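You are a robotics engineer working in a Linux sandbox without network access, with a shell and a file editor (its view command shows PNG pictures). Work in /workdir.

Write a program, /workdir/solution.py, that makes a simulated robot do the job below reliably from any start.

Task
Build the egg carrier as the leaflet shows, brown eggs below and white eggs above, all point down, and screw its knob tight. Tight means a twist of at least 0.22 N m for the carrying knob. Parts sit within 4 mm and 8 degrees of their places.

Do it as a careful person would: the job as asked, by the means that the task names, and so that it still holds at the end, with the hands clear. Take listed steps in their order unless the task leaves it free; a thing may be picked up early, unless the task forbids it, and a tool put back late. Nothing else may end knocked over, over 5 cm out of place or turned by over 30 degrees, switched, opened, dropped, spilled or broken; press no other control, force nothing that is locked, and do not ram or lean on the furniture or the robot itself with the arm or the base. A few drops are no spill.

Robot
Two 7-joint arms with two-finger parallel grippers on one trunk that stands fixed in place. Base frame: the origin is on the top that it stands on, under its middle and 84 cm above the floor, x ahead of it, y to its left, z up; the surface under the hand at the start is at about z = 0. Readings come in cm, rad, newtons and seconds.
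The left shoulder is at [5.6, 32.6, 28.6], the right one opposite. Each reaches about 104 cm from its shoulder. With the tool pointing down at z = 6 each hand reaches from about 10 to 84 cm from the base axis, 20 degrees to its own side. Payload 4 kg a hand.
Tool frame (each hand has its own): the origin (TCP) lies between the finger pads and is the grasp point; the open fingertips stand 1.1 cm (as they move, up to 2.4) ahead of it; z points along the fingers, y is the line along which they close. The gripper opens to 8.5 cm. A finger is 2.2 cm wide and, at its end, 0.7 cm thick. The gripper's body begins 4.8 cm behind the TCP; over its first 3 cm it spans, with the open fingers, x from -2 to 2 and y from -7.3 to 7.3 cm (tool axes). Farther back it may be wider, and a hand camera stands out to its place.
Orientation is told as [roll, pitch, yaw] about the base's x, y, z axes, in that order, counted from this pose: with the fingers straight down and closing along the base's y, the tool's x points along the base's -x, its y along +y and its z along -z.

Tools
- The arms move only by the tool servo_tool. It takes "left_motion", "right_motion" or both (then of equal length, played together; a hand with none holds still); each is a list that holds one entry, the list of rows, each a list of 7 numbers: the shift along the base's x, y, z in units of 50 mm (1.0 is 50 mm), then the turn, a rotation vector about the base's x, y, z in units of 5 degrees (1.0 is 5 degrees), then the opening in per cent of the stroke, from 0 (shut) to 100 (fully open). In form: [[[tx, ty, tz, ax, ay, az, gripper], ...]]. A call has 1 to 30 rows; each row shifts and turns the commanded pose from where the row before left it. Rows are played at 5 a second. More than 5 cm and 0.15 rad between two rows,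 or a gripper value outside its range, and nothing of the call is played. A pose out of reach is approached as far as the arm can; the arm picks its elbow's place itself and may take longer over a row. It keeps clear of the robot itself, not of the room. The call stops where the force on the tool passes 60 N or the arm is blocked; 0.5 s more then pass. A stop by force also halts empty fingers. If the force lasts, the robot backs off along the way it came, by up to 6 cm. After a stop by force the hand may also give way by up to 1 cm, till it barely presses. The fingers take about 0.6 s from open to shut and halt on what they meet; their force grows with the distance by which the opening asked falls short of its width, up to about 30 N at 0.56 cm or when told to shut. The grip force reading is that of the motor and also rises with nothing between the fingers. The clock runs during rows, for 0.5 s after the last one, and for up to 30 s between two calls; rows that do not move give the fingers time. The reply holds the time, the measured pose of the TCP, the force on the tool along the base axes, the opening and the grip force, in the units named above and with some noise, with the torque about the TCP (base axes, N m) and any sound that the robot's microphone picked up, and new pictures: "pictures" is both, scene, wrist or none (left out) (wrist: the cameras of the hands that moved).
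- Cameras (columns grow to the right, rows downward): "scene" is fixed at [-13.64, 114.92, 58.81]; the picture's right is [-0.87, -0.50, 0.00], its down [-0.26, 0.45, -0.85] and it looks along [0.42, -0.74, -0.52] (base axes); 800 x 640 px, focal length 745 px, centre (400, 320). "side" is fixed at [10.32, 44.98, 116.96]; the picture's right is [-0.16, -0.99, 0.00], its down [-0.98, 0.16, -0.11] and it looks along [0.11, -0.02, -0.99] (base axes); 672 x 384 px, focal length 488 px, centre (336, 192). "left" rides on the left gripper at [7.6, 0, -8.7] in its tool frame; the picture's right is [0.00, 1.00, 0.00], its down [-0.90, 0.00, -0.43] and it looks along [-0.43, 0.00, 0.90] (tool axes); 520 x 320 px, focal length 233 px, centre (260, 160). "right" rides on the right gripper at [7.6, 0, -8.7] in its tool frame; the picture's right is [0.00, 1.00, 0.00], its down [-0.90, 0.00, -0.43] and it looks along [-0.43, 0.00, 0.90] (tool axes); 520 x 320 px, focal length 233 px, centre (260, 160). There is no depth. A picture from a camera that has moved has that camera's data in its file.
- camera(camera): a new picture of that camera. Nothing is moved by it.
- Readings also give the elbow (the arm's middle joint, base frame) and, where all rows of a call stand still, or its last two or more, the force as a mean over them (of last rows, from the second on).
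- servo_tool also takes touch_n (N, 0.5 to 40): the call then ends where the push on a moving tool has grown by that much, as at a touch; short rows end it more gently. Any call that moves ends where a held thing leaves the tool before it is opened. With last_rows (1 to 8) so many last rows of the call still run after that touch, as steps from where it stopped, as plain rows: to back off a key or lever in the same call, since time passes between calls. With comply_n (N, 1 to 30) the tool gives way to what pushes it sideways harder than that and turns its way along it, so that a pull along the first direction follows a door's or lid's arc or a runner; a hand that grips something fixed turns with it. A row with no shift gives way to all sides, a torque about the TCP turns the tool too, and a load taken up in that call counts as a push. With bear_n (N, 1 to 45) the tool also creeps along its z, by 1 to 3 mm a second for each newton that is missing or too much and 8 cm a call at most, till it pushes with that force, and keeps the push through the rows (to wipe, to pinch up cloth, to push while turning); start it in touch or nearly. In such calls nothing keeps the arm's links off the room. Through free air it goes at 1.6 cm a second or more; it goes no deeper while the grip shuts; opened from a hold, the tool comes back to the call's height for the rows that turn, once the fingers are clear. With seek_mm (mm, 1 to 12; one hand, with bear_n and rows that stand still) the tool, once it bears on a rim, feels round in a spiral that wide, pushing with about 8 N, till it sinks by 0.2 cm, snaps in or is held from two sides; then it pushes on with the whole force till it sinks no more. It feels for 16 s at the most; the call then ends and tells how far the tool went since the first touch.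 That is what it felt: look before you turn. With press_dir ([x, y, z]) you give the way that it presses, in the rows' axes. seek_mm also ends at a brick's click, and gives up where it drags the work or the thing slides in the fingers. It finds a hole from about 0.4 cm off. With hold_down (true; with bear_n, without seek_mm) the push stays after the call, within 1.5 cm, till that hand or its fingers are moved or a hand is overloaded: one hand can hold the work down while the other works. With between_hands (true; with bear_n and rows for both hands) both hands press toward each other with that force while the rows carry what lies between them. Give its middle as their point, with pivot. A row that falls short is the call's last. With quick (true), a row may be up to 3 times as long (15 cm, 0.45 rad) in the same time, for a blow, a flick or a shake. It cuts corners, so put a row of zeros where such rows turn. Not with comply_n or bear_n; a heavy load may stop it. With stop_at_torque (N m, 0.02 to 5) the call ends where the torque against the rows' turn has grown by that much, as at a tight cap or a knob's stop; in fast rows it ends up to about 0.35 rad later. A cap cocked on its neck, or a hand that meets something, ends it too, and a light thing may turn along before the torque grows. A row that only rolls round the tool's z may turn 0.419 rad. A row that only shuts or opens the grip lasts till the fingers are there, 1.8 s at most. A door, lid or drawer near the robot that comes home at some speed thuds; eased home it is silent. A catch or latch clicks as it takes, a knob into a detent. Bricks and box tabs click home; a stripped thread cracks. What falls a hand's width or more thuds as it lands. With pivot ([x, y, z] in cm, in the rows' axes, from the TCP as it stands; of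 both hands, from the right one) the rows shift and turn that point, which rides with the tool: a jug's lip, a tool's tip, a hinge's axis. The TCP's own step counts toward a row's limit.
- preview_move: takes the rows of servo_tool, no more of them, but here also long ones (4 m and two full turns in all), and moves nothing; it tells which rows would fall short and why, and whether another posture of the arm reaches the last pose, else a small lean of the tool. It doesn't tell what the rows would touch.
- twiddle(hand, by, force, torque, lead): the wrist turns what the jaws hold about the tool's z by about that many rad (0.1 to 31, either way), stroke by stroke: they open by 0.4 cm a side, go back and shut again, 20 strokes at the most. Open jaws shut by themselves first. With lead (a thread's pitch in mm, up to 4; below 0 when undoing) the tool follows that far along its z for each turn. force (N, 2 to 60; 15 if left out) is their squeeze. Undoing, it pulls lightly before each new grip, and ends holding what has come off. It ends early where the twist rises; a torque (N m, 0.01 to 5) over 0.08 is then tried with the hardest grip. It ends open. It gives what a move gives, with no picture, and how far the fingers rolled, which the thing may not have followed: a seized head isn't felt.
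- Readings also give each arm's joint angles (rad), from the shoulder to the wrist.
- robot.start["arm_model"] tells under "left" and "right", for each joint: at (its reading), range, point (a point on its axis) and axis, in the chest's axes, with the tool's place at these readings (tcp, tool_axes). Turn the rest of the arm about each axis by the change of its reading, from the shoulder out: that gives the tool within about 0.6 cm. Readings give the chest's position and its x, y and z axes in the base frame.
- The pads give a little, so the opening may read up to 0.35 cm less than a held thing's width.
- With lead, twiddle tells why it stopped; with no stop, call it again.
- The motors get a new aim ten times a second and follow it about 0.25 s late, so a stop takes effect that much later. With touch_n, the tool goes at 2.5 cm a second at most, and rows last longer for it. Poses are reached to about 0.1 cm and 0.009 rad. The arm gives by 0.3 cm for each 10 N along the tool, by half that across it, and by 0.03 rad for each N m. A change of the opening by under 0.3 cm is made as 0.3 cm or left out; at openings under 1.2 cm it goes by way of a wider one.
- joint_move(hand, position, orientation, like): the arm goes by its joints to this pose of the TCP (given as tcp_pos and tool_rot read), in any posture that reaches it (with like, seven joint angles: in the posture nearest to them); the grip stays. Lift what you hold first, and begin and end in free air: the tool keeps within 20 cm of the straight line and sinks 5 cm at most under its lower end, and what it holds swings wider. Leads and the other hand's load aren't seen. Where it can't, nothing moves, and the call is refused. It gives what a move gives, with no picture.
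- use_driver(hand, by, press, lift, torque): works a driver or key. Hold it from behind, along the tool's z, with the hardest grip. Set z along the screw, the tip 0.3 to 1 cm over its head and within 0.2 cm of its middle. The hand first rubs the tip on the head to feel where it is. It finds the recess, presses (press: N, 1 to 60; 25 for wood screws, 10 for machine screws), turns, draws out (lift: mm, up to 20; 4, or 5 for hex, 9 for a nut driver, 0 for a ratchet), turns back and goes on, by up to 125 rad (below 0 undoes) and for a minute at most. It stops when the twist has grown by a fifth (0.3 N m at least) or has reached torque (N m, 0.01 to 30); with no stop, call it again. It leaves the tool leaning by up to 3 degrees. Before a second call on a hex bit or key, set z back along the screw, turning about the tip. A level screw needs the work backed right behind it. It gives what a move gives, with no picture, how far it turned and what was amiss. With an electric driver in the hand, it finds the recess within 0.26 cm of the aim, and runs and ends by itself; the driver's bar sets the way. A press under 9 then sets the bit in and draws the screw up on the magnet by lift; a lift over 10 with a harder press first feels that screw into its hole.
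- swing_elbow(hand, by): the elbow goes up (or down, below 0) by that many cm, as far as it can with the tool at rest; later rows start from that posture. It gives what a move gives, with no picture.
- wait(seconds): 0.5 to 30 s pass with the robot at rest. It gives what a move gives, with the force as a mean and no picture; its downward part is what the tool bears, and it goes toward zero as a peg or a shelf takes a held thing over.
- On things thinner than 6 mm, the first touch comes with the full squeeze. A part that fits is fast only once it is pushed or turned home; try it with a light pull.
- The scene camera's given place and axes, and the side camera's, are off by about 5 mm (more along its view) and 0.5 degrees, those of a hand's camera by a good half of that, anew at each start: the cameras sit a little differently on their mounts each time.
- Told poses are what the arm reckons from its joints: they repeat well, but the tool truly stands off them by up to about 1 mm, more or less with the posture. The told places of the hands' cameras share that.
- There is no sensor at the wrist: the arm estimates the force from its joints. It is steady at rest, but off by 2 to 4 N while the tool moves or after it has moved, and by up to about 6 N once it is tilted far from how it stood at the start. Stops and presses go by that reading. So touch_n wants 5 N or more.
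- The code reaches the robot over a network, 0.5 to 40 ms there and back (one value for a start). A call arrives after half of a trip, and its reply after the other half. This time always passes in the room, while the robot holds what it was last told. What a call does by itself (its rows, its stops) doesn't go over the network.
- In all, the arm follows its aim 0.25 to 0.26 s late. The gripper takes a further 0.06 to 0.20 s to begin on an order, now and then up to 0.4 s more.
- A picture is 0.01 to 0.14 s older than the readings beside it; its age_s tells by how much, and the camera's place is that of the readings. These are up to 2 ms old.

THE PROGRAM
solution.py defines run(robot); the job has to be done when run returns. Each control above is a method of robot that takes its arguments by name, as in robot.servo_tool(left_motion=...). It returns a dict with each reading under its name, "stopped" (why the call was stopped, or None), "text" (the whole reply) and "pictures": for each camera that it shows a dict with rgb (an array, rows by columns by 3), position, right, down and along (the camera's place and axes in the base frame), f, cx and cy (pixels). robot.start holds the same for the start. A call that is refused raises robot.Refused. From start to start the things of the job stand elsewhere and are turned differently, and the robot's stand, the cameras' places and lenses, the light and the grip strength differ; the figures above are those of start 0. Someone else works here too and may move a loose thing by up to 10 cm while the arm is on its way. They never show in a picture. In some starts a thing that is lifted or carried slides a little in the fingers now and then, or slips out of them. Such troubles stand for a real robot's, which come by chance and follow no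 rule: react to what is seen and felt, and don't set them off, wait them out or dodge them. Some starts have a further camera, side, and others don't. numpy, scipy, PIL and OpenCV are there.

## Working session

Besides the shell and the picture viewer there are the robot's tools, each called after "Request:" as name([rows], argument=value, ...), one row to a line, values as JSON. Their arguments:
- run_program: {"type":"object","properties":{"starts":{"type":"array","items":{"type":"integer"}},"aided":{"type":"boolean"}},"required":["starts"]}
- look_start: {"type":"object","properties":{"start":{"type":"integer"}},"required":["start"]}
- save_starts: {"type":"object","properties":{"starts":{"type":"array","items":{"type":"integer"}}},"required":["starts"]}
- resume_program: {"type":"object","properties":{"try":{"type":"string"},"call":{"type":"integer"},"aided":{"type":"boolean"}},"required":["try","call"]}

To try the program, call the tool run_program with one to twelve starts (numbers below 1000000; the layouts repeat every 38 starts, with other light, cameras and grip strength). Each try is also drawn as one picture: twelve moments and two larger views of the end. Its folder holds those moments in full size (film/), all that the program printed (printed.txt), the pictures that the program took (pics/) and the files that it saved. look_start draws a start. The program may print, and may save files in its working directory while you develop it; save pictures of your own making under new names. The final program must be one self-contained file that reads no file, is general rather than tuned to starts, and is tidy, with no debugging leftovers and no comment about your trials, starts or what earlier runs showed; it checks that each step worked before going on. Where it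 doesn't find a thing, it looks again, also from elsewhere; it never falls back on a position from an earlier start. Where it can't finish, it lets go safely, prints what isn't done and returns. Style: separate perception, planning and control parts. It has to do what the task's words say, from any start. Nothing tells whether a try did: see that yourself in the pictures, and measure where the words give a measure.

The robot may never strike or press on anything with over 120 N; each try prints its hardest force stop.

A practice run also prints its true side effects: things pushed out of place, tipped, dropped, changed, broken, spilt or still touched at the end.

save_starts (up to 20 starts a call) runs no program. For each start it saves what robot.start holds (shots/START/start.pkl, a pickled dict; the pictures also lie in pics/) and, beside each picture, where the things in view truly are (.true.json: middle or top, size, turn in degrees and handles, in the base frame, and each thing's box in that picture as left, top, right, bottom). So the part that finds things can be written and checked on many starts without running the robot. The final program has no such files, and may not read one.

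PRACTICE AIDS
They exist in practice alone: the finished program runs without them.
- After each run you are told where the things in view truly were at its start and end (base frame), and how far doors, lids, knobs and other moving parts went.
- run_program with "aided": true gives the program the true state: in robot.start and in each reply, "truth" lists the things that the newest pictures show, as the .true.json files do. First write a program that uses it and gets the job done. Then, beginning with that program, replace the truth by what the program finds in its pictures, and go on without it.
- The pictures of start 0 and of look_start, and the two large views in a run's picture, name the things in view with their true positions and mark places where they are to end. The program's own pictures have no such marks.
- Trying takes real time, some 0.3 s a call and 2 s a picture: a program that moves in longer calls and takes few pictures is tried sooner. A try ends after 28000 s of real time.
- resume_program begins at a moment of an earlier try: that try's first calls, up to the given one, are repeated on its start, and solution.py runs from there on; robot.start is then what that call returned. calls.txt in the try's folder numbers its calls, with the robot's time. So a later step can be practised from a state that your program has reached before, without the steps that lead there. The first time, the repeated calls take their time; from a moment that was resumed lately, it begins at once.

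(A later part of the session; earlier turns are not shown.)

```bash
cd /workdir && ls && wc -l src/*.py && diff -r src src_bak10 && echo same && cat src/e1_space.py
```

```text
__pycache__
base_x.py
col_t.py
dev.py
drift.npy
e1.py
ed.py
eggs.py
eggs2.py
exp
final.py
jm.npy
kin_t.py
lint.py
log.txt
meas.py
meas1.py
meas2.py
mk.sh
mv.py
near.py
o1.txt
o2.txt
odd.sh
ov_t.py
p1.py
p2.py
p3.py
p4.py
p5.py
p6.py
p7.py
pics
room2.py
room3.py
room_t.py
rs.py
runs
shots
sol_031.py
sol_032.py
solution.py
src
src_bak1
src_bak10
src_bak2
src_bak3
src_bak4
src_bak5
src_bak6
src_bak7
src_bak8
src_bak9
st.py
start0
sv.py
t1.py
t10.py
t11.py
t12.py
t13.py
t14.py
t15.py
t16.py
t17.py
t18.py
t19.py
t2.py
t20.py
t21.py
t22.py
t23.py
t24.py
t25.py
t26.py
t27.py
t28.py
t29.py
t3.py
t30.pkl
t30.py
t31.npy
t31.py
t32.py
t33.py
t34.py
t35.py
t36.pkl
t36.py
t37.pkl
t37.py
t38.py
t39.py
t4.py
t40.py
t41.py
t42.py
t43.py
t44.py
t45.py
t46.py
t47.py
t48.py
t49.py
t5.py
t50.py
t51.py
t52.pkl
t52.py
t53.py
t54.py
t55.py
t56.py
t57.py
t58.py
t59.py
t6.py
t60.pkl
t60.py
t61.py
t62.py
t63.py
t64.py
t65.py
t66.py
t67.py
t68.py
t69.py
t7.py
t70.py
t71.py
t72.py
t73.py
t8.py
t80.py
t81.py
t82.py
t83.py
t84.py
t85.py
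t86.py
t87.py
t88.py
t89.py
t9.py
t90.py
t91.py
t92.py
t93.py
tl.py
tools_truth.py
view
    74 src/a_head.py
    28 src/a_log.py
   349 src/b_parts.py
   182 src/c_robot.py
   314 src/d1_outline.py
   193 src/d2_find.py
   138 src/d3_track.py
   248 src/e1_space.py
   268 src/e2_grasp.py
   163 src/f_arm.py
   264 src/g_rig.py
   218 src/h_hand.py
   186 src/i_job.py
  2625 total
same
# =============================================================================
# Planning: room to move
# =============================================================================

JOINT_COST = np.array([1.0, 1.0, 0.8, 0.8, 0.4, 0.5, 0.25])
JOINT_SWEEP = np.array([60.0, 70.0, 50.0, 55.0, 30.0, 32.0, 10.0])   # cm of motion per rad, at most
LONGEST_SWING = 0.5     # rad, of any joint in one call
EGG_LIFT = 4.5          # an egg outlives a fall from this height, so it is lifted no more where that can be
MOST_LEAN = 88.0        # on its ways the tool never points upward
MOST_SAG = 1.5          # rad, of the upper arm: a lower elbow would be lifted by the robot itself


def joint_distance(a, b):
    return length((a - b) * JOINT_COST)


def joint_line(a, b):
    """Postures on the straight way from one to another, a few cm apart."""
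    return np.linspace(a, b, 3 + int(np.abs(b - a) @ JOINT_SWEEP / 3.5 + np.abs(b - a).sum() / 0.3))


def pieces(a, b):
    """Stops on the straight way from one posture to another, so close that the robot needs no way of its own."""
    return np.linspace(a, b, 2 + int(np.abs(b - a).max() / LONGEST_SWING))[1:]


class Space:
    """The room that one arm has among a set of solids.  Gaps to the robot's own body count for less,
    by the factor shyness."""

    def __init__(self, chain, solids, shyness=1.0):
        self.chain, self.shyness = chain, shyness
        self.room = Obstacles(solids)
        self.own = Obstacles(column(chain) + CAMERA_MAST)

    def _own_gap(self, centres, radii, limit=3.0):
        return self.own.clearance(centres, radii, limit * self.shyness) / self.shyness

    def hand_gap(self, p, R, balls, limit=3.0):
        """Clearance of the balls that ride with the tool, at each of the poses."""
        gaps, radii = np.zeros(len(p)), balls[:, 3]
        for batch in batches(len(p)):
            centres = carried(balls, p[batch], R[batch])
            gaps[batch] = np.minimum(self.room.clearance(centres, radii, limit), self._own_gap(centres, radii, limit))
        return gaps

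    def arm_gap(self, q):
        """Clearance of the links from the room, and of the arm from itself, in each posture."""
        p, R, points, axes = self.chain.frames(q)
        (upper, upper_radii), (fore, fore_radii) = self.chain.link_balls(points, axes)
        folded = length(carried(HAND_ROUGH, p, R)[:, :, None] - upper[:, None]) - HAND_ROUGH[:, 3:] - upper_radii
        return np.min([self.room.clearance(upper, upper_radii), self.room.clearance(fore, fore_radii),
                       self._own_gap(fore[:, 2:], fore_radii[2:]), folded.min((1, 2)) / self.shyness,
                       (MOST_LEAN - angle(R[:, :, 2], -UP)) / 3], 0)

    def gap(self, q, balls):
        p, R, _, _ = self.chain.frames(q)
        return np.minimum(self.hand_gap(p, R, balls), self.arm_gap(q))

    def gaps_along(self, a, b, balls):
        return self.gap(joint_line(a, b), balls)

    def follow(self, q, poses):
        """Plays tool poses from the postures q as the servo would.  Returns the last postures
        and, for each, the least room for the links and the least slack of the joints."""
        gap, slack = self.arm_gap(q), self.chain.slack(q)
        for p, R in poses:
            q, miss = self.chain.track(q, p, R)
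            gap = np.minimum(gap, self.arm_gap(q))
            slack = np.minimum(slack, np.where(miss < 0.05, self.chain.slack(q), -1.0))
        return q, gap, slack


class Router:
    """Finds a way between two postures that is made of a few straight joint motions."""

    def __init__(self, space, balls, start, goal, margin, seed=0):
        self.space, self.balls, self.margin = space, balls, margin
        self.ends = np.array([start, goal])
        self.end_gaps = space.gap(self.ends, balls) - 0.15
        self.rng = np.random.default_rng(seed)

    def way(self, tries):
        """The postures to go through after the start, or None.  Grows a tree from each end."""
        start, goal = self.ends
        if self._advance(start, goal) is goal:
            return [goal]
        trees = [[(start,)], [(goal,)]]
        for n, aim in enumerate(self._aims(tries)):
            side = n % 2
            reached = self._grow(trees[side], aim, 1.2)
            met = reached and self._grow(trees[1 - side], reached[-1], np.inf)
            if met and met[-1] is reached[-1]:
                way = list(reached + met[-2::-1])
                return self._straighten(way[::-1] if side else way)[1:]
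        return None

    def pressed_down(self, way, excess):
        """The way in short pieces, with the tool as low at each stop as there is room for it.  excess tells
        by how much the tool is higher than it should be in a posture."""
        chain, start = self.space.chain, self.ends[0]
        q = np.vstack([start] + [pieces(a, b) for a, b in zip([start] + way, way)])
        ahead, aside, share = grid(range(-10, 11, 5), range(-10, 11, 5), (1.0, 0.8, 0.5))
        for i in 3 * [*range(1, len(q) - 1)]:
            (before, p, after), R, _, _ = chain.frames(q[i - 1:i + 2])
            spots = np.vstack([p, p + np.stack([ahead, aside, -excess(q[i]) * share], 1)])
            cost = spots[:, 2] + 0.2 * (length(spots - before) + length(spots - after))
            better = np.argsort(cost)[:np.sum(cost < cost[0] - 0.5)]
            if len(better):
                stops, miss = chain.track(np.tile(q[i], (len(better), 1)), spots[better], R[1], steps=4)
                stops = stops[(miss < 0.1) & (chain.slack(stops) > 0.15) & self._free(stops)]
                q[i] = next((stop for stop in stops if self._passable(q[i - 1], stop, q[i + 1])), q[i])
        return q[1:]

    def _passable(self, *stops):
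        return all(self._advance(a, b) is b for a, b in zip(stops, stops[1:]))

    def _free(self, q):
        """Which postures have room and the elbow up; near an end, no more is asked than that end has."""
        away = np.abs(q[:, None] - self.ends) @ JOINT_SWEEP
        sag = np.maximum((np.abs(self.ends[:, 1]) + 0.02 - 0.002 * away).max(1), MOST_SAG)
        margin = np.minimum((self.end_gaps + 0.12 * away).min(1), self.margin)
        return (np.abs(q[:, 1]) < sag) & (self.space.gap(q, self.balls) >= margin)

    def _advance(self, a, b):
        """How far the arm gets from a toward b: b itself, a posture on the way, or None."""
        q = joint_line(a, b)
        for first in range(1, len(q), 24):
            free = self._free(q[first:first + 24])
            if not free.all():
                last = int(0.8 * (first + np.argmin(free) - 1))
                return q[last] if last > 1 else None
        return b

    def _grow(self, tree, aim, stride):
        far = joint_distance(np.array([branch[-1] for branch in tree]), aim)
        branch = tree[np.argmin(far)]
        if far.min() > stride:
            aim = branch[-1] + (aim - branch[-1]) * stride / far.min()
        end = self._advance(branch[-1], aim)
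        if end is not None:
            tree.append(branch + (end,))
            return tree[-1]
        return None

    def _aims(self, n):
        """Postures to grow toward: the ends with the hand drawn back, then ones round the direct way."""
        chain, rng, (start, goal) = self.space.chain, self.rng, self.ends
        q = np.tile(self.ends, (n // 2, 1))
        p, R, _, _ = chain.frames(q)
        back = rng.uniform((-26, -12, -4), (3, 12, 18), (n, 3)) * rng.uniform(0.25, 1, (n, 1))
        q = q + rng.normal(0, 0.15, (n, 7))
        drawn, _ = chain.track(q, p + back, turn(rng.normal(0, 0.12, (n, 3))) @ R, steps=4)
        between = start + (goal - start) * rng.uniform(-0.1, 1.1, (n, 1))
        between += rng.normal(0, 1, (n, 7)) * np.minimum(0.25 + 0.006 * np.arange(n), 1.3)[:, None]
        aims = np.where((rng.random(n) < 0.3 + 0.9 ** np.arange(n))[:, None], drawn, between)
        return np.clip(aims, chain.low + 0.1, chain.high - 0.1)

    def _straighten(self, way):
        for share in (0.6, 0.5, 0.3, 0.0):
            i = 0
            while i < len(way) - 2:
                far = next((j for j in range(len(way) - 1, i + 1, -1) if self._passable(way[i], way[j])), i + 1)
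                way, i = way[:i + 1] + way[far:], i + 1
            for i in range(1, len(way) - 1 if share else 0):
                before, after = way[i - 1], way[i + 1]
                behind, ahead = joint_distance(before, way[i]), joint_distance(way[i], after)
                pull = share * (before + behind / (behind + ahead) * (after - before) - way[i])
                for joints in (np.ones(7), np.arange(7) == 6, np.arange(7) >= 4, np.arange(7) % 2 == 0):
                    if self._passable(before, way[i] + pull * joints, after):
                        way[i] = way[i] + pull * joints
                        break
        return way


def route(space, balls, start, goal, seed=0):
    """A way with a wide berth if there is one, else with a narrow one."""
    if space.gap(goal[None], balls)[0] < -0.3:
        return None
    for margin, tries in ((2.2, 120), (0.8, 400), (0.3, 600)):
        way = Router(space, balls, start, goal, margin, seed).way(tries)
        if way is not None:
            return way
    return None


def low_route(space, balls, start, goal, egg):
    """A short way that keeps a held egg near the mat, where a fall does it no harm; None if there is no way."""
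    def excess(q):
        p, R, _, _ = space.chain.frames(q)
        return (p + R @ egg.p)[:, 2] - egg.shape.half_height - (MAT_TOP + EGG_LIFT + 0.4)

    router = Router(space, balls, start, goal, 1.4)
    found = takewhile(bool, (route(space, balls, start, goal, seed) for seed in range(3)))
    return min((router.pressed_down(way, excess) for way in found), default=None,
               key=lambda way: np.sum(3 + np.abs(excess(way))))


def awkwardness(chain, q):
    """A cost for postures near a joint's end, with a low elbow, or with the upper arm or forearm wound far round."""
    wound = np.maximum(np.abs(q[:, 2]) - 1.5, 0) + np.maximum(np.abs(q[:, 4]) - 1.7, 0)
    return 1.5 * wound + 6 * np.maximum(0.3 - chain.slack(q), 0) + 6 * np.maximum(np.abs(q[:, 1]) - 1.3, 0)


def good_postures(space, now, p, R, costs, balls, count=4):
    """The cheapest free postures that reach one of the poses, counting the way there."""
    free = np.flatnonzero(space.hand_gap(p, R, balls) > 2.0)
    index, q = space.chain.postures(p[free], R[free], slack=0.12)
    if not len(q):
        return []
    gap = space.arm_gap(q)
    cost = costs[free][index] + joint_distance(q, now) + awkwardness(space.chain, q) + (3 - gap)
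    chosen = []
    for posture in q[gap > 1.5][np.argsort(cost[gap > 1.5])]:
        if len(chosen) < count and all(joint_distance(posture, other) > 0.5 for other in chosen):
            chosen.append(posture)
    return chosen


def plan_rest(space, now, balls):
    """Postures in which an arm stands aside, out to its own side."""
    ahead, aside, height, heading = grid((8, 16), (14, 22), (6, 10, 16), np.arange(0, 360, 30))
    shoulder = space.chain.shoulder
    p = shoulder + np.stack([ahead, np.sign(shoulder[1]) * aside, height], 1)
    return good_postures(space, now, p, tool_axes(heading, 0 * heading), -aside / 4, balls)


def plan_look(space, now, balls, room, targets, distance, steepest, earlier):
    """Postures in which the hand camera shows the targets, from other sides than the earlier views
    and, if it can be, looking down no more steeply than given, in degrees."""
    heading, tilt, far = grid(np.arange(0, 360, 30), (-45, -30, -15, 0, 15, 30, 45), (0.85, 1.0, 1.25))
    R = tool_axes(heading, tilt)
    eyes = targets.mean(0) - distance * far[:, None] * (R @ CAMERA_AXES @ unit([0, -0.15, 1]))
    sight = targets - eyes[:, None]
    x, y, z = np.moveaxis(sight @ R @ CAMERA_AXES, -1, 0)
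    worth = np.where((np.abs(x) < z) & (y > -0.58 * z) & (y < np.where(np.abs(x) < 0.2 * z, 0.45, 0.1) * z), 1.0, 0.0)
    slope = 90 - angle(sight, -UP)
    worth *= np.minimum(1.25 * distance / length(sight), 1)
    worth *= np.clip(np.minimum(slope / 36, 1 + (steepest - slope) / 45), 0, 1)
    novelty = np.full(worth.shape, 1.3)
    for view in earlier:
        apart = angle(sight, targets - view.eye) / 50 + angle(R @ Y, view.axes[:, 0])[:, None] / 450
        novelty = np.where(view.sees(targets, room), np.minimum(novelty, np.minimum(apart, 1)), novelty)
    for eye, row in zip(eyes, worth):
        row[row > 0] *= ~room.hide(targets[row > 0], eye)
    gain = (worth * novelty).mean(1)
    useful = gain > 0.05
    return good_postures(space, now, (eyes - R @ CAMERA_AT)[useful], R[useful], -9 * gain[useful], balls)
```

```bash
cd /workdir && cp final.py solution.py && cat src/g_rig.py src/f_arm.py; cat t93.py; cat t86.py
```

```text
# =============================================================================
# Control: the robot in the scene
# =============================================================================

class Rig:
    """The two arms in the scene: the left one looks and works, the right one stands aside.  views
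    are the pictures taken since a part last moved."""

    def __init__(self, robot):
        self.robot = robot
        self.arm, self.idle = Arm(robot, "left"), Arm(robot, "right")
        self.world, self.views = None, []

    def fixtures(self, arm):
        return CAMERA_MAST + (self.idle if arm is self.arm else self.arm).solids()

    def space(self, arm):
        """Where an arm may travel: clear of all that is known and, but with an egg, above all that may lie about."""
        origin = self.world.kitchen.origin
        height = LOW_LAYER if self.world.stand else MAT_TOP + POST_LENGTH + 1.5
        layer = box(origin + (-35, -70, -5), origin + (45, 33, EGG_LIFT - 0.7 if arm.has_egg else height))
        return Space(arm.chain, self.world.solids() + self.fixtures(arm) + [layer], shyness=1.7)

    def planner(self, part, *solids):
        """A planner for the part, which keeps clear of these solids too."""
        return Planner(self.world, self.arm.chain, self.arm.q, self.fixtures(self.arm) + list(solids), part)

    def room(self, *without):
        """What may hide the given parts from the hand camera."""
        held = [] if self.arm.held is None else self.arm.held.moved(self.arm.p, self.arm.R).solids()
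        return Obstacles(self.world.solids(without) + held)

    def travel(self, postures, arm=None):
        """Takes an arm to the first of the postures that it can get to.  Returns its number, or None."""
        arm = arm or self.arm
        space = self.space(arm)
        self._rise(arm, space)
        for number, q in enumerate(postures):
            for _ in range(4):
                before, trip = arm.q, (space, arm.body(), arm.q, q)
                way = low_route(*trip, arm.held) if arm.has_egg else route(*trip)
                if way is not None and all(self._swing(arm, space, stop) for stop in way):
                    return number
                log('  no way', way is not None and len(way), arm.q, q)  # DEV
                if arm.stopped or joint_distance(arm.q, before) < 0.02:
                    break
        return None

    @staticmethod
    def _rise(arm, space):
        """A hand that is down among the things goes straight up first, if that frees it."""
        lifts = np.arange(17.0)
        q, miss = arm.chain.track(np.tile(arm.q, (len(lifts), 1)), arm.p + lifts[:, None] * UP, arm.R, steps=4)
        gaps = space.gap(q, arm.body())
        free = np.argmax((gaps > 0.5) & (miss < 0.1))
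        if gaps[0] < -0.1 and free and gaps[:free].min() > gaps[0] - 0.1:
            log('  rise', gaps[0], free)  # DEV
            arm.line(arm.p + lifts[free] * UP, touch_n=10)

    def _swing(self, arm, space, goal):
        """One straight joint motion, in pieces.  Each has to be still free from where the elbow has
        settled, and end in about its posture."""
        wanted = min(*space.gap(np.array([arm.q, goal]), arm.body()), 0.4)
        for q in pieces(arm.q, goal):
            gaps = space.gaps_along(arm.q, q, arm.body())
            if gaps.min() < min(gaps[0], wanted) - 0.3:
                log('    way closed', gaps.min(), gaps[0], gaps[-1])  # DEV
                return False
            try:
                if not arm.swing(q) or joint_distance(arm.q, q) > 1.0:
                    return False
            except self.robot.Refused:
                log('    refused', arm.q, q)  # DEV
                if not self._glide(arm, space, q):
                    return False
        return True

    @staticmethod
    def _glide(arm, space, q):
        """A piece that the robot refuses to make by the joints is made by the tool's poses."""
        poses = list(zip(*arm.chain.frames(np.linspace(arm.q, q, 2 * len(joint_line(arm.q, q)))[1:])[:2]))
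        _, gap, slack = space.follow(arm.q[None], [(p[None], R[None]) for p, R in poses])
        return gap[0] > 0.6 and slack[0] > 0.03 and arm.play(poses)

    def rest(self, arm):
        return self.travel(plan_rest(self.space(arm), arm.q, arm.body()), arm) is not None

    def snap(self):
        arm = self.arm
        view = View(arm.picture(), arm.mount, self.fixtures(arm) + arm.solids()[:-2], arm.width)
        self.views = self.views[-23:] + [view]
        print(json.dumps(dict(n=CLOCK[2], call=CLOCK[1], q=arm.q.tolist(), p=arm.p.tolist(), R=arm.R.tolist(), width=arm.width, held=arm.held and (arm.held.kind, arm.held.p.tolist(), arm.held.R.tolist()), truth=[(t['name'], t['centre'], t['tilt'], t['yaw']) for t in TRUTH])), file=open('snaps.txt', 'a'))  # DEV
        return view

    def look_at(self, targets, distance, times=1, steepest=90):
        """Takes pictures of the target points from about that far, each from a new side."""
        arm, views = self.arm, []
        room = Obstacles(self.world.solids() + self.fixtures(arm) + column(arm.chain))
        for _ in range(times):
            postures = plan_look(self.space(arm), arm.q, arm.body(), room, targets, distance, steepest, self.views)
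            if self.travel(postures) is not None:
                views.append(self.snap())
        return views

    def look_round(self, parts, distance, times, steepest=60):
        """Takes pictures of the parts from several sides."""
        sides = np.vstack([circle(1.0, 0.35, 6), UP])
        points = [part.p + sides * ((min(part.shape.radius, 5) + 0.3) * (X + Y) + part.drop() * UP) for part in parts]
        return self.look_at(np.vstack(points), distance, times, steepest)


class Scout:
    """Looks for parts, and keeps the rig's world true to what it sees."""

    def __init__(self, rig):
        self.rig = rig

    def survey(self):
        """Finds the tray, the stand and the loose parts, and learns how the hand camera sits."""
        rig = self.rig
        rig.world = World(self._first_sight())
        rig.rest(rig.idle)
        for _ in range(3):
            self._sweep()
            if self._find_fixtures():
                break
        else:
            raise Stuck("the tray or the stand wasn't found")
        world = rig.world
        calibrate(world, rig.views, FAR_REACHES)
        rig.look_at(world.stand.at(np.vstack([circle(5.0, 0.6, 6), [(0, 0, 8), (0, 0, 14), (0, 0, 19)]])), 24, 2)
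        for group in SEARCH_GROUPS:
            self._search(group)
            calibrate(world, rig.views, (0.4, 0.25, 0.15))
        log('mount', rig.arm.mount * (1, 1, 1, 57, 57, 57), 'missing', [k for k in set(BILL) if world.missing(k)])  # DEV
        for part in world.parts(): log('   ', tell(part), support(part, rig.views, world.room(part)))  # DEV
        self.find(BILL)

    def _first_sight(self):
        """Roughly where the tray is, from the pictures at the start or, with the hand moved, from new ones."""
        rig, finds = self.rig, []
        pictures = rig.robot.start["pictures"]
        for aside in (12, -24, 12):
            views = [View(picture, np.zeros(6)) for picture in pictures.values()]
            trays = zip(map(find_tray, views), views)
            finds += [(support(tray, [view], Obstacles([])), tray) for tray, view in trays if tray]
            log('tray', [(round(float(s), 2), t.p) for s, t in finds])  # DEV
            if any(score > 0.3 for score, _ in finds):
                break
            rig.arm.line(rig.arm.p + aside * Y - 3 * X, touch_n=10)
            pictures = rig.robot.camera(camera="scene")["pictures"]
        if not finds:
            raise Stuck("the egg tray wasn't found")
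        return max(finds, key=lambda find: find[0])[1]

    def _sweep(self):
        """Looks over the whole counter, there and back."""
        world = self.rig.world
        spots = world.spots(4.0) + 2 * UP
        for middle in (-4, -26, -50, -72, -72, -50, -26, -4):
            self.rig.look_at(spots[np.abs(spots[:, 1] - world.tray.p[1] - middle) < 15], 33)

    def _find_fixtures(self):
        rig, room = self.rig, Obstacles([])
        tray = best_place("tray", rig.views, room, patch(rig.world.tray.p * (1, 1, 0) + MAT_TOP * UP, 5.6, 0.7))
        if tray:
            rig.world = world = World(tray)
            stand = best_place("stand", rig.views, world.room(), patch(world.kitchen.origin + MAT_TOP * UP, 7, 0.7))
            log('fixtures', tray.p, support(tray, rig.views, room), stand and (stand.p, support(stand, rig.views, world.room())))  # DEV
            world.stand = stand if stand and support(stand, rig.views, world.room()) > 0.2 else None
        return rig.world.stand is not None

    def _search(self, group, area=None):
        """Finds the group's missing parts in the views, with closer looks at what is in doubt."""
        rig = self.rig
        if any(map(rig.world.missing, group[0])):
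            for doubt in detect(group, rig.views, rig.world, area)[:3]:
                if rig.world.missing(doubt.kind):
                    log('doubt', tell(doubt), support(doubt, rig.views, rig.world.room()))  # DEV
                    close = rig.look_round([doubt], 18 + doubt.shape.radius, 3)
                    if close:
                        detect(group, close, rig.world, (doubt.p, 3.0), lenience=0.08)

    def find(self, kinds, near=None):
        """Looks for the missing parts of these kinds: round a place, if one is given, then everywhere."""
        rig, world = self.rig, self.rig.world
        rig.views = []
        for area in ([] if near is None else [(near, 13.0), (near, 22.0)]) + [None, None]:
            if not any(map(world.missing, kinds)):
                break
            if area:
                spots = world.spots(3.0, area) + 2 * UP
                if not len(spots) or not rig.look_at(spots, 13 + area[1], 3):
                    continue
            else:
                self._sweep()
            self.follow(world.tray, rig.views, far=True)
            self.drop_stale(world.loose, rig.views)
            known = list(world.loose)  # DEV
            for group in SEARCH_GROUPS:
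                self._search(group, area)
            log('found', area and area[1], [tell(part) for part in world.loose if part not in known], 'missing', [k for k in set(BILL) if world.missing(k)])  # DEV

    def follow(self, base, views, far=False):
        """Notes where the views show the tray or the stand to be, with all that rides on it."""
        group = self.rig.world.riding_on(base)
        solids = self.rig.room(*group).solids
        for part, pose in zip(group, slid(group, views, solids) or far and moved_away(group, views, solids) or ()):
            part.take_pose(pose)

    def sees_stand(self, view):
        """Whether the picture leaves it likely that the stand is still in its place."""
        group = self.rig.world.riding_on(self.rig.world.stand)
        log('  stand', group_presence(group, [view], self.rig.room(*group).solids))  # DEV
        return group_presence(group, [view], self.rig.room(*group).solids) > LIKELY

    def recheck_stand(self):
        """Measures the stand's place anew, from above its post's height.  Returns how far it has moved."""
        rig, world = self.rig, self.rig.world
        stand, before, world.stand = world.stand, world.stand.p, None
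        try:
            views = rig.look_at(stand.at(np.vstack([circle(11.0, 0.6, 8), circle(5.0, 10.0, 4)])), 34, 3)
        finally:
            world.stand = stand
        if views:
            self.follow(stand, views, far=True)
        return stand.p - before

    def drop_stale(self, parts, views):
        """Forgets those of the parts that the views show to be gone, and returns them."""
        gone = [part for part in parts if presence(part, views, self.rig.room(part), 1.0) < GONE]
        for part in gone:
            log('  GONE', tell(part), presence(part, views, self.rig.room(part), 1.0))  # DEV
            self.rig.world.forget(part)
        return gone

    def examine(self, part):
        """Measures a loose part anew, from close by."""
        rig, room = self.rig, self.rig.room(part)
        views = rig.look_round([part], 16 + part.shape.radius, 3)
        if views:
            seen = measure(part, views, room, rig.world)
            log('  examined', tell(seen), 'was', part.p, part.lean, 'presence', presence(seen, views, room), 'misfit', misfit(seen, views, room))  # DEV
            if presence(seen, views, room) < THERE:
                rig.world.forget(part)
                raise Lost(part.p)
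            part.take_pose(seen)

    def inspect_tier(self):
        """Looks at the uppermost plate's eggs from several sides, and closer at those in doubt.
        Returns each one that doesn't sit well, with how it was seen: None if it is gone."""
        rig, world = self.rig, self.rig.world
        tier = world.tier()
        views = rig.look_round(tier[1:], 21, 4, steepest=40) or rig.views
        world.turn_round_post(tier, turn_on_post(tier, views, [rig.room(part) for part in tier]))

        def faults(share):
            eggs = in_holes(tier, views, [rig.room(part) for part in tier])
            return [(egg, seen) for egg, seen in zip(tier[1:], eggs) if not sits_well(seen, egg, share)]

        doubtful = faults(0.9)
        for egg, _ in doubtful:
            views = views + rig.look_round([egg], 17, 3, steepest=35)
        return doubtful and faults(1.05)
# =============================================================================
# Control: one arm
# =============================================================================

EGG_SQUEEZE = 0.4       # an egg is held by asking for this much less than its width


class Lost(Exception):
    """A part isn't where it was thought to be, or has left the hand, near the given place."""

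    def __init__(self, place):
        super().__init__("a part was lost from sight")
        self.place = place


class Stuck(Exception):
    """The job cannot go on."""


def leg(start, end, step):
    """Tool poses on the straight way from one pose to another, at most step cm apart."""
    (p, R), (next_p, next_R) = start, end
    twist = turn_between(R, next_R)
    rows = int(max(length(next_p - p) / step, length(twist) / min(0.1, 0.15 * step))) + 1
    return [(p + t * (next_p - p), turn(t * twist) @ R) for t in np.arange(1, rows + 1) / rows]


class Arm:
    """One arm: its readings and its moves.  aim is the commanded pose of the tool, asked the commanded
    opening, and held the part in the fingers, in the tool frame."""

    def __init__(self, robot, side):
        self.robot, self.side = robot, side
        self.chain = Chain(robot.start["arm_model"][side], np.array(robot.start["chest position"]))
        self.mount, self.held = np.zeros(6), None
        self._note(robot.start)
        self.asked = self.width

    def _note(self, reply, aim=None):
        """Takes in a reply, and tells whether the tool got to the aim."""
        side = self.side
        CLOCK[:2] = reply["time_s"], CLOCK[1] + (reply is not self.robot.start)  # DEV
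        self.q, self.p = np.array(reply[f"{side}_joint angles"]), np.array(reply[f"{side}_tcp_pos"])
        self.R = Rotation.from_euler("xyz", reply[f"{side}_tool_rot"]).as_matrix() @ TOOL_DOWN
        self.width, self.torque = reply[f"{side}_gripper_width"], np.array(reply[f"{side}_torque"])
        self.stopped = reply.get("stopped")
        extras(reply)  # DEV
        for incident in re.findall(r"heard: (?:thud|crash).*|.* leant on .*", reply.get("text", "")):
            print(f"At {reply['time_s']:.0f} s, {incident}.")
        there = (bool(aim) and not self.stopped and length(self.p - aim[0]) < 0.4
                 and length(turn_between(self.R, aim[1])) < 0.04)
        self.aim = aim if there else (self.p, self.R)
        if not there and reply is not self.robot.start: log('    arm', self.p, aim and self.p - aim[0], 'F', reply[f"{side}_force"], 'T', self.torque, 'w', self.width, '|', str(self.stopped).replace('(left hand): the force on the tool changed by as much as was asked; the commanded pose now lies on the row\'s line', 'touch')[:130], ' '.join(l for l in reply['text'].split('\n') if l.startswith(('fingers', 'strokes'))))  # DEV
        if self.held is not None and not self._feels_something():
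            self._check_hold()
        return there

    def _feels_something(self):
        """Whether something keeps the fingers apart, other than the post down which a part may have slid."""
        return self.width > max(self.asked + 0.12, 2 * POST_RADIUS + 0.4)

    def _check_hold(self):
        """The fingers have closed in: shuts them a little more, to tell a part that slid from one that is gone."""
        part, self.held, stopped = self.held, None, self.stopped
        log('  loose in hand', self.width, self.asked, stopped)  # DEV
        if self.asked > 0.3:
            self.fingers(self.asked - 0.3)
        if not self._feels_something():
            log('  SLIPPED', self.p, self.width)  # DEV
            print(f"A {part.kind} has left the fingers.")
            raise Lost(self.p)
        self.held, self.stopped = part, stopped

    @property
    def has_egg(self):
        return self.held is not None and self.held.is_egg

    def body(self):
        """The balls of the hand and of what it holds."""
        balls = hand_body(self.width)
        return balls if self.held is None else np.vstack([balls, self.held.balls()])

    def solids(self):
        return arm_solids(self.chain, self.q)

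    def picture(self):
        reply = self.robot.camera(camera=self.side)
        TRUTH[:] = reply.get('truth') or []; CLOCK[1] += 1; CLOCK[2] += 1  # DEV
        return reply["pictures"][self.side]

    def play(self, poses, **options):
        """Moves the tool through the poses, one a row.  Tells whether it got to the last; a call
        that gives way or bears down has no such goal."""
        for first in range(0, len(poses), 30):
            rows, (p, R) = [], self.aim
            for next_p, next_R in poses[first:first + 30]:
                step = np.hstack([(next_p - p) / 5, np.degrees(turn_between(R, next_R)) / 5])
                rows.append([*step.tolist(), float(np.clip(100 * self.asked / 8.5, 0, 100))])
                p, R = next_p, next_R
            reply = self.robot.servo_tool(**{f"{self.side}_motion": [rows]}, **options)
            if not self._note(reply, None if {"comply_n", "bear_n"} & set(options) else (p, R)):
                return False
        return True

    def line(self, p, R=None, step=2.0, **options):
        """Moves the tool straight to a pose, by at most step cm a row."""
        return self.play(leg(self.aim, (p, self.aim[1] if R is None else R), step), **options)

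    def lower(self, drop, slow, step=0.25, touch=7):
        """Goes down by the drop, the last stretch slowly, till it is stopped twice at one height by a
        touch.  Returns how much of the way is left."""
        end, R = self.aim[0] - drop * UP, self.aim[1]
        left = np.inf
        for _ in range(4):
            brake = end + np.clip(self.aim[0][2] - end[2], 0, slow) * UP, R
            if self.play(leg(self.aim, brake, 0.5) + leg(brake, (end, R), step), touch_n=touch):
                return 0.0
            before, left = left, self.p[2] - end[2]
            if before - left < 0.15 or left < 0.1:
                break
        return left

    def seek(self):
        """Feels round on a rim for the hole, and pushes on down into it."""
        self.play([self.aim] * 2, bear_n=8, seek_mm=4, press_dir=[0, 0, -1])

    def fingers(self, opening):
        self.asked = opening
        self.play([self.aim])

    def grip(self, part, width):
        """Shuts the fingers on a part, lightly on an egg.  Tells whether they met it at about that width."""
        self.fingers(width - EGG_SQUEEZE if part.is_egg else 0.0)
        while part.is_egg and self.width < self.asked + 0.22 and self.asked > part.shape.grip[0] - 0.35:
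            self.fingers(self.asked - 0.3)
        return self._feels_something() and part.shape.grip[0] - 0.5 < self.width < width + 0.4

    def release(self, opening):
        self.held = None
        self.fingers(opening)

    def twiddle(self, torque, lead):
        """Screws down what lies between the fingers, stroke by stroke, till something stops that, by
        twelve turns at the most.  Returns the twist that stopped it, or 0."""
        self.held = None
        for _ in range(6):
            self._note(self.robot.twiddle(hand=self.side, by=12.5, force=20, torque=torque, lead=lead))
            if self.stopped:
                break
        self.asked, reason = self.width, self.stopped or ""
        if "rose to the torque" in reason:
            return torque
        slip = re.search(r"at about ([\d.]+) N m", reason)
        return float(slip[1]) if slip else 0.0

    def swing(self, q):
        """Goes to a posture by the joints.  Tells whether the tool got to its pose."""
        (p,), (R,), _, _ = self.chain.frames(q)
        was = dict(call=CLOCK[1] + 1, side=self.side, a=self.q.tolist(), b=q.tolist(), t=CLOCK[0], held=self.held and self.held.kind)  # DEV
        reply = self.robot.joint_move(hand=self.side, position=p.tolist(), like=q.tolist(),
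                                      orientation=Rotation.from_matrix(R @ TOOL_DOWN).as_euler("xyz").tolist())
        print(json.dumps(dict(was, got=reply[f"{self.side}_joint angles"], dt=reply['time_s'] - was['t'], cpu=time.process_time(), stopped=reply['stopped'])), file=open('moves.txt', 'a'))  # DEV
        return self._note(reply, (p, R))
from st import *
np.set_printoptions(precision=2,suppress=True,linewidth=220)
w,ch,q,fx,m=state('032_start352',100)
D=[]
for f in glob.glob('runs/02[5-9]*/moves.txt')+glob.glob('runs/03*/moves.txt'):
    for l in open(f):
        m=json.loads(l)
        if m['side']=='left': D.append((f[5:17],m['call'],m['a'],m['b'],m['got'],m['dt'],bool(m['stopped'])))
A,B,Gt=(np.array([d[k] for d in D]) for k in (2,3,4));dev=joint_distance(B,Gt);dt=np.array([d[5] for d in D])
p,R,pts,ax=ch.frames(B);print(len(D))
wr=pts[:,5]-ch.shoulder;along=unit(wr);up=unit(pts[:,3]-ch.shoulder)
aside=unit(np.cross(along,UP));sw=np.degrees(np.arctan2((up*aside).sum(1),(up*np.cross(aside,along)).sum(1)))
sp=Space(ch,[],1.0)
(upper,ur),(fore,fr)=ch.link_balls(pts,ax)
fold=np.concatenate([(length(carried(HAND_ROUGH,p[k],R[k])[:,:,None]-upper[k][:,None])-HAND_ROUGH[:,3:]-ur).min((1,2)) for k in batches(len(p))])
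lean=angle(R[:,:,2],-UP);rad=length(wr[:,:2])

mast=Obstacles(CAMERA_MAST[2:]);g=np.minimum(mast.clearance(upper,ur,20.),mast.clearance(fore,fr,20.))
for j in np.argsort(g)[:30]: print(f'mast {g[j]:.1f} dev {dev[j]:.2f}',D[j][0],D[j][1],B[j],f'dt {dt[j]:.1f}',pts[j,3].round(),pts[j,5].round(),p[j].round(),f'lean {lean[j]:.0f} moved',(ch.frames(Gt[j])[2][0,3]-pts[j,3]).round(1))
print(np.percentile(g,[0.1,0.5,1,2,5,10]))
from st import *
import time
G=Planner.transfer.__globals__;best=[]
G['log']=lambda *a:best.append(a[1][0]) if 'options' in a[0] else None
def pickrun(lay):
    for d in sorted(glob.glob('runs/0*_start*'),reverse=True):
        if int(d.split('start')[1])%38==lay and os.path.exists(d+'/states.txt') and d[5:8] not in('029','018'):
            run=d[5:]
            try: w,ch,q,fx,m=state(run,first(run))
            except Exception: continue
            if len(w.loose)==len(BILL) and not w.built: return run,w,ch,q,fx
for lay in map(int,sys.argv[1:]):
    r=pickrun(lay)
    if not r: print(lay,'no state');continue
    run,w,ch,q,fx=r;t0=time.time();notes=[];costs=[]
    def carry(part,goal):
        global q
        gs,t=Planner(w,ch,q,fx,part).transfer(goal)
        if not gs: notes.append(f'NO {part.kind} {part.p.round(1)} lean {part.lean:.0f}');return None
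        g=gs[0];costs.append(best[-1]);w.forget(part)
        held=part.seen_from(g.p,g.R)
        g2=list(Planner(w,ch,g.q,fx,t).reach(t,Grips.of(held,g.width),True).grasps())
        if not g2: notes.append(f'NOPUT {part.kind} {part.p.round(1)}')
        else: q=g2[0].q
        if t is not goal or abs(g.q[1])>1.35 or abs(q[1])>1.35: notes.append(f'{part.kind} {part.p.round(1)} lean {part.lean:.0f} c{best[-1]:.1f} w{g.width:.2f} q2 {g.q[1]:.2f},{q[1]:.2f}'+(' staged'*(t is not goal)))
        if not w.in_carrier(t): w.loose.append(t)
        return t
    def place(goal):
        for _ in range(5):
            c=sorted((p for p in w.loose if p.kind==goal.kind),key=lambda part:(length(part.p-goal.p)>2,part.lean>15,w.floor(part.p)>MAT_TOP,length(part.p-goal.p)))
            t=next(filter(None,(carry(p,goal) for p in c)),None)
            if t is goal: w.built.append(goal);return
            if t is None: break
        notes.append('FAILED '+goal.kind);w.built.append(goal)
    for kind,_ in groupby(BILL):
        if kind=='plate':
            for part in [p for p in w.loose if length(p.p-w.stand.p)<20]:
                later=Planner(w,ch,q,fx+[w.full_carrier()],part)
                if not later.in_place(): notes.append('clear');carry(part,min(later.stages(),key=lambda s:s.lean))
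        if kind.endswith('egg'):
            plate=w.tier()[0]
            for h in Planner(w,ch,q,fx,Part(kind,plate.p)).hole_order(plate): place(Part(kind,plate.holes()[h]+EGG_SEAT*UP))
        else: place(w.next_on_post(kind).shifted(KNOB_THREAD*UP*(kind=='knob')))
    k=w.built[-1]
    print(lay,run,f'{time.time()-t0:.0f}s mean {np.mean(costs):.1f} knob',len(Planner(w,ch,q,fx,k).from_above()),*notes,sep='\n    ' if notes else ' ',flush=True)
```

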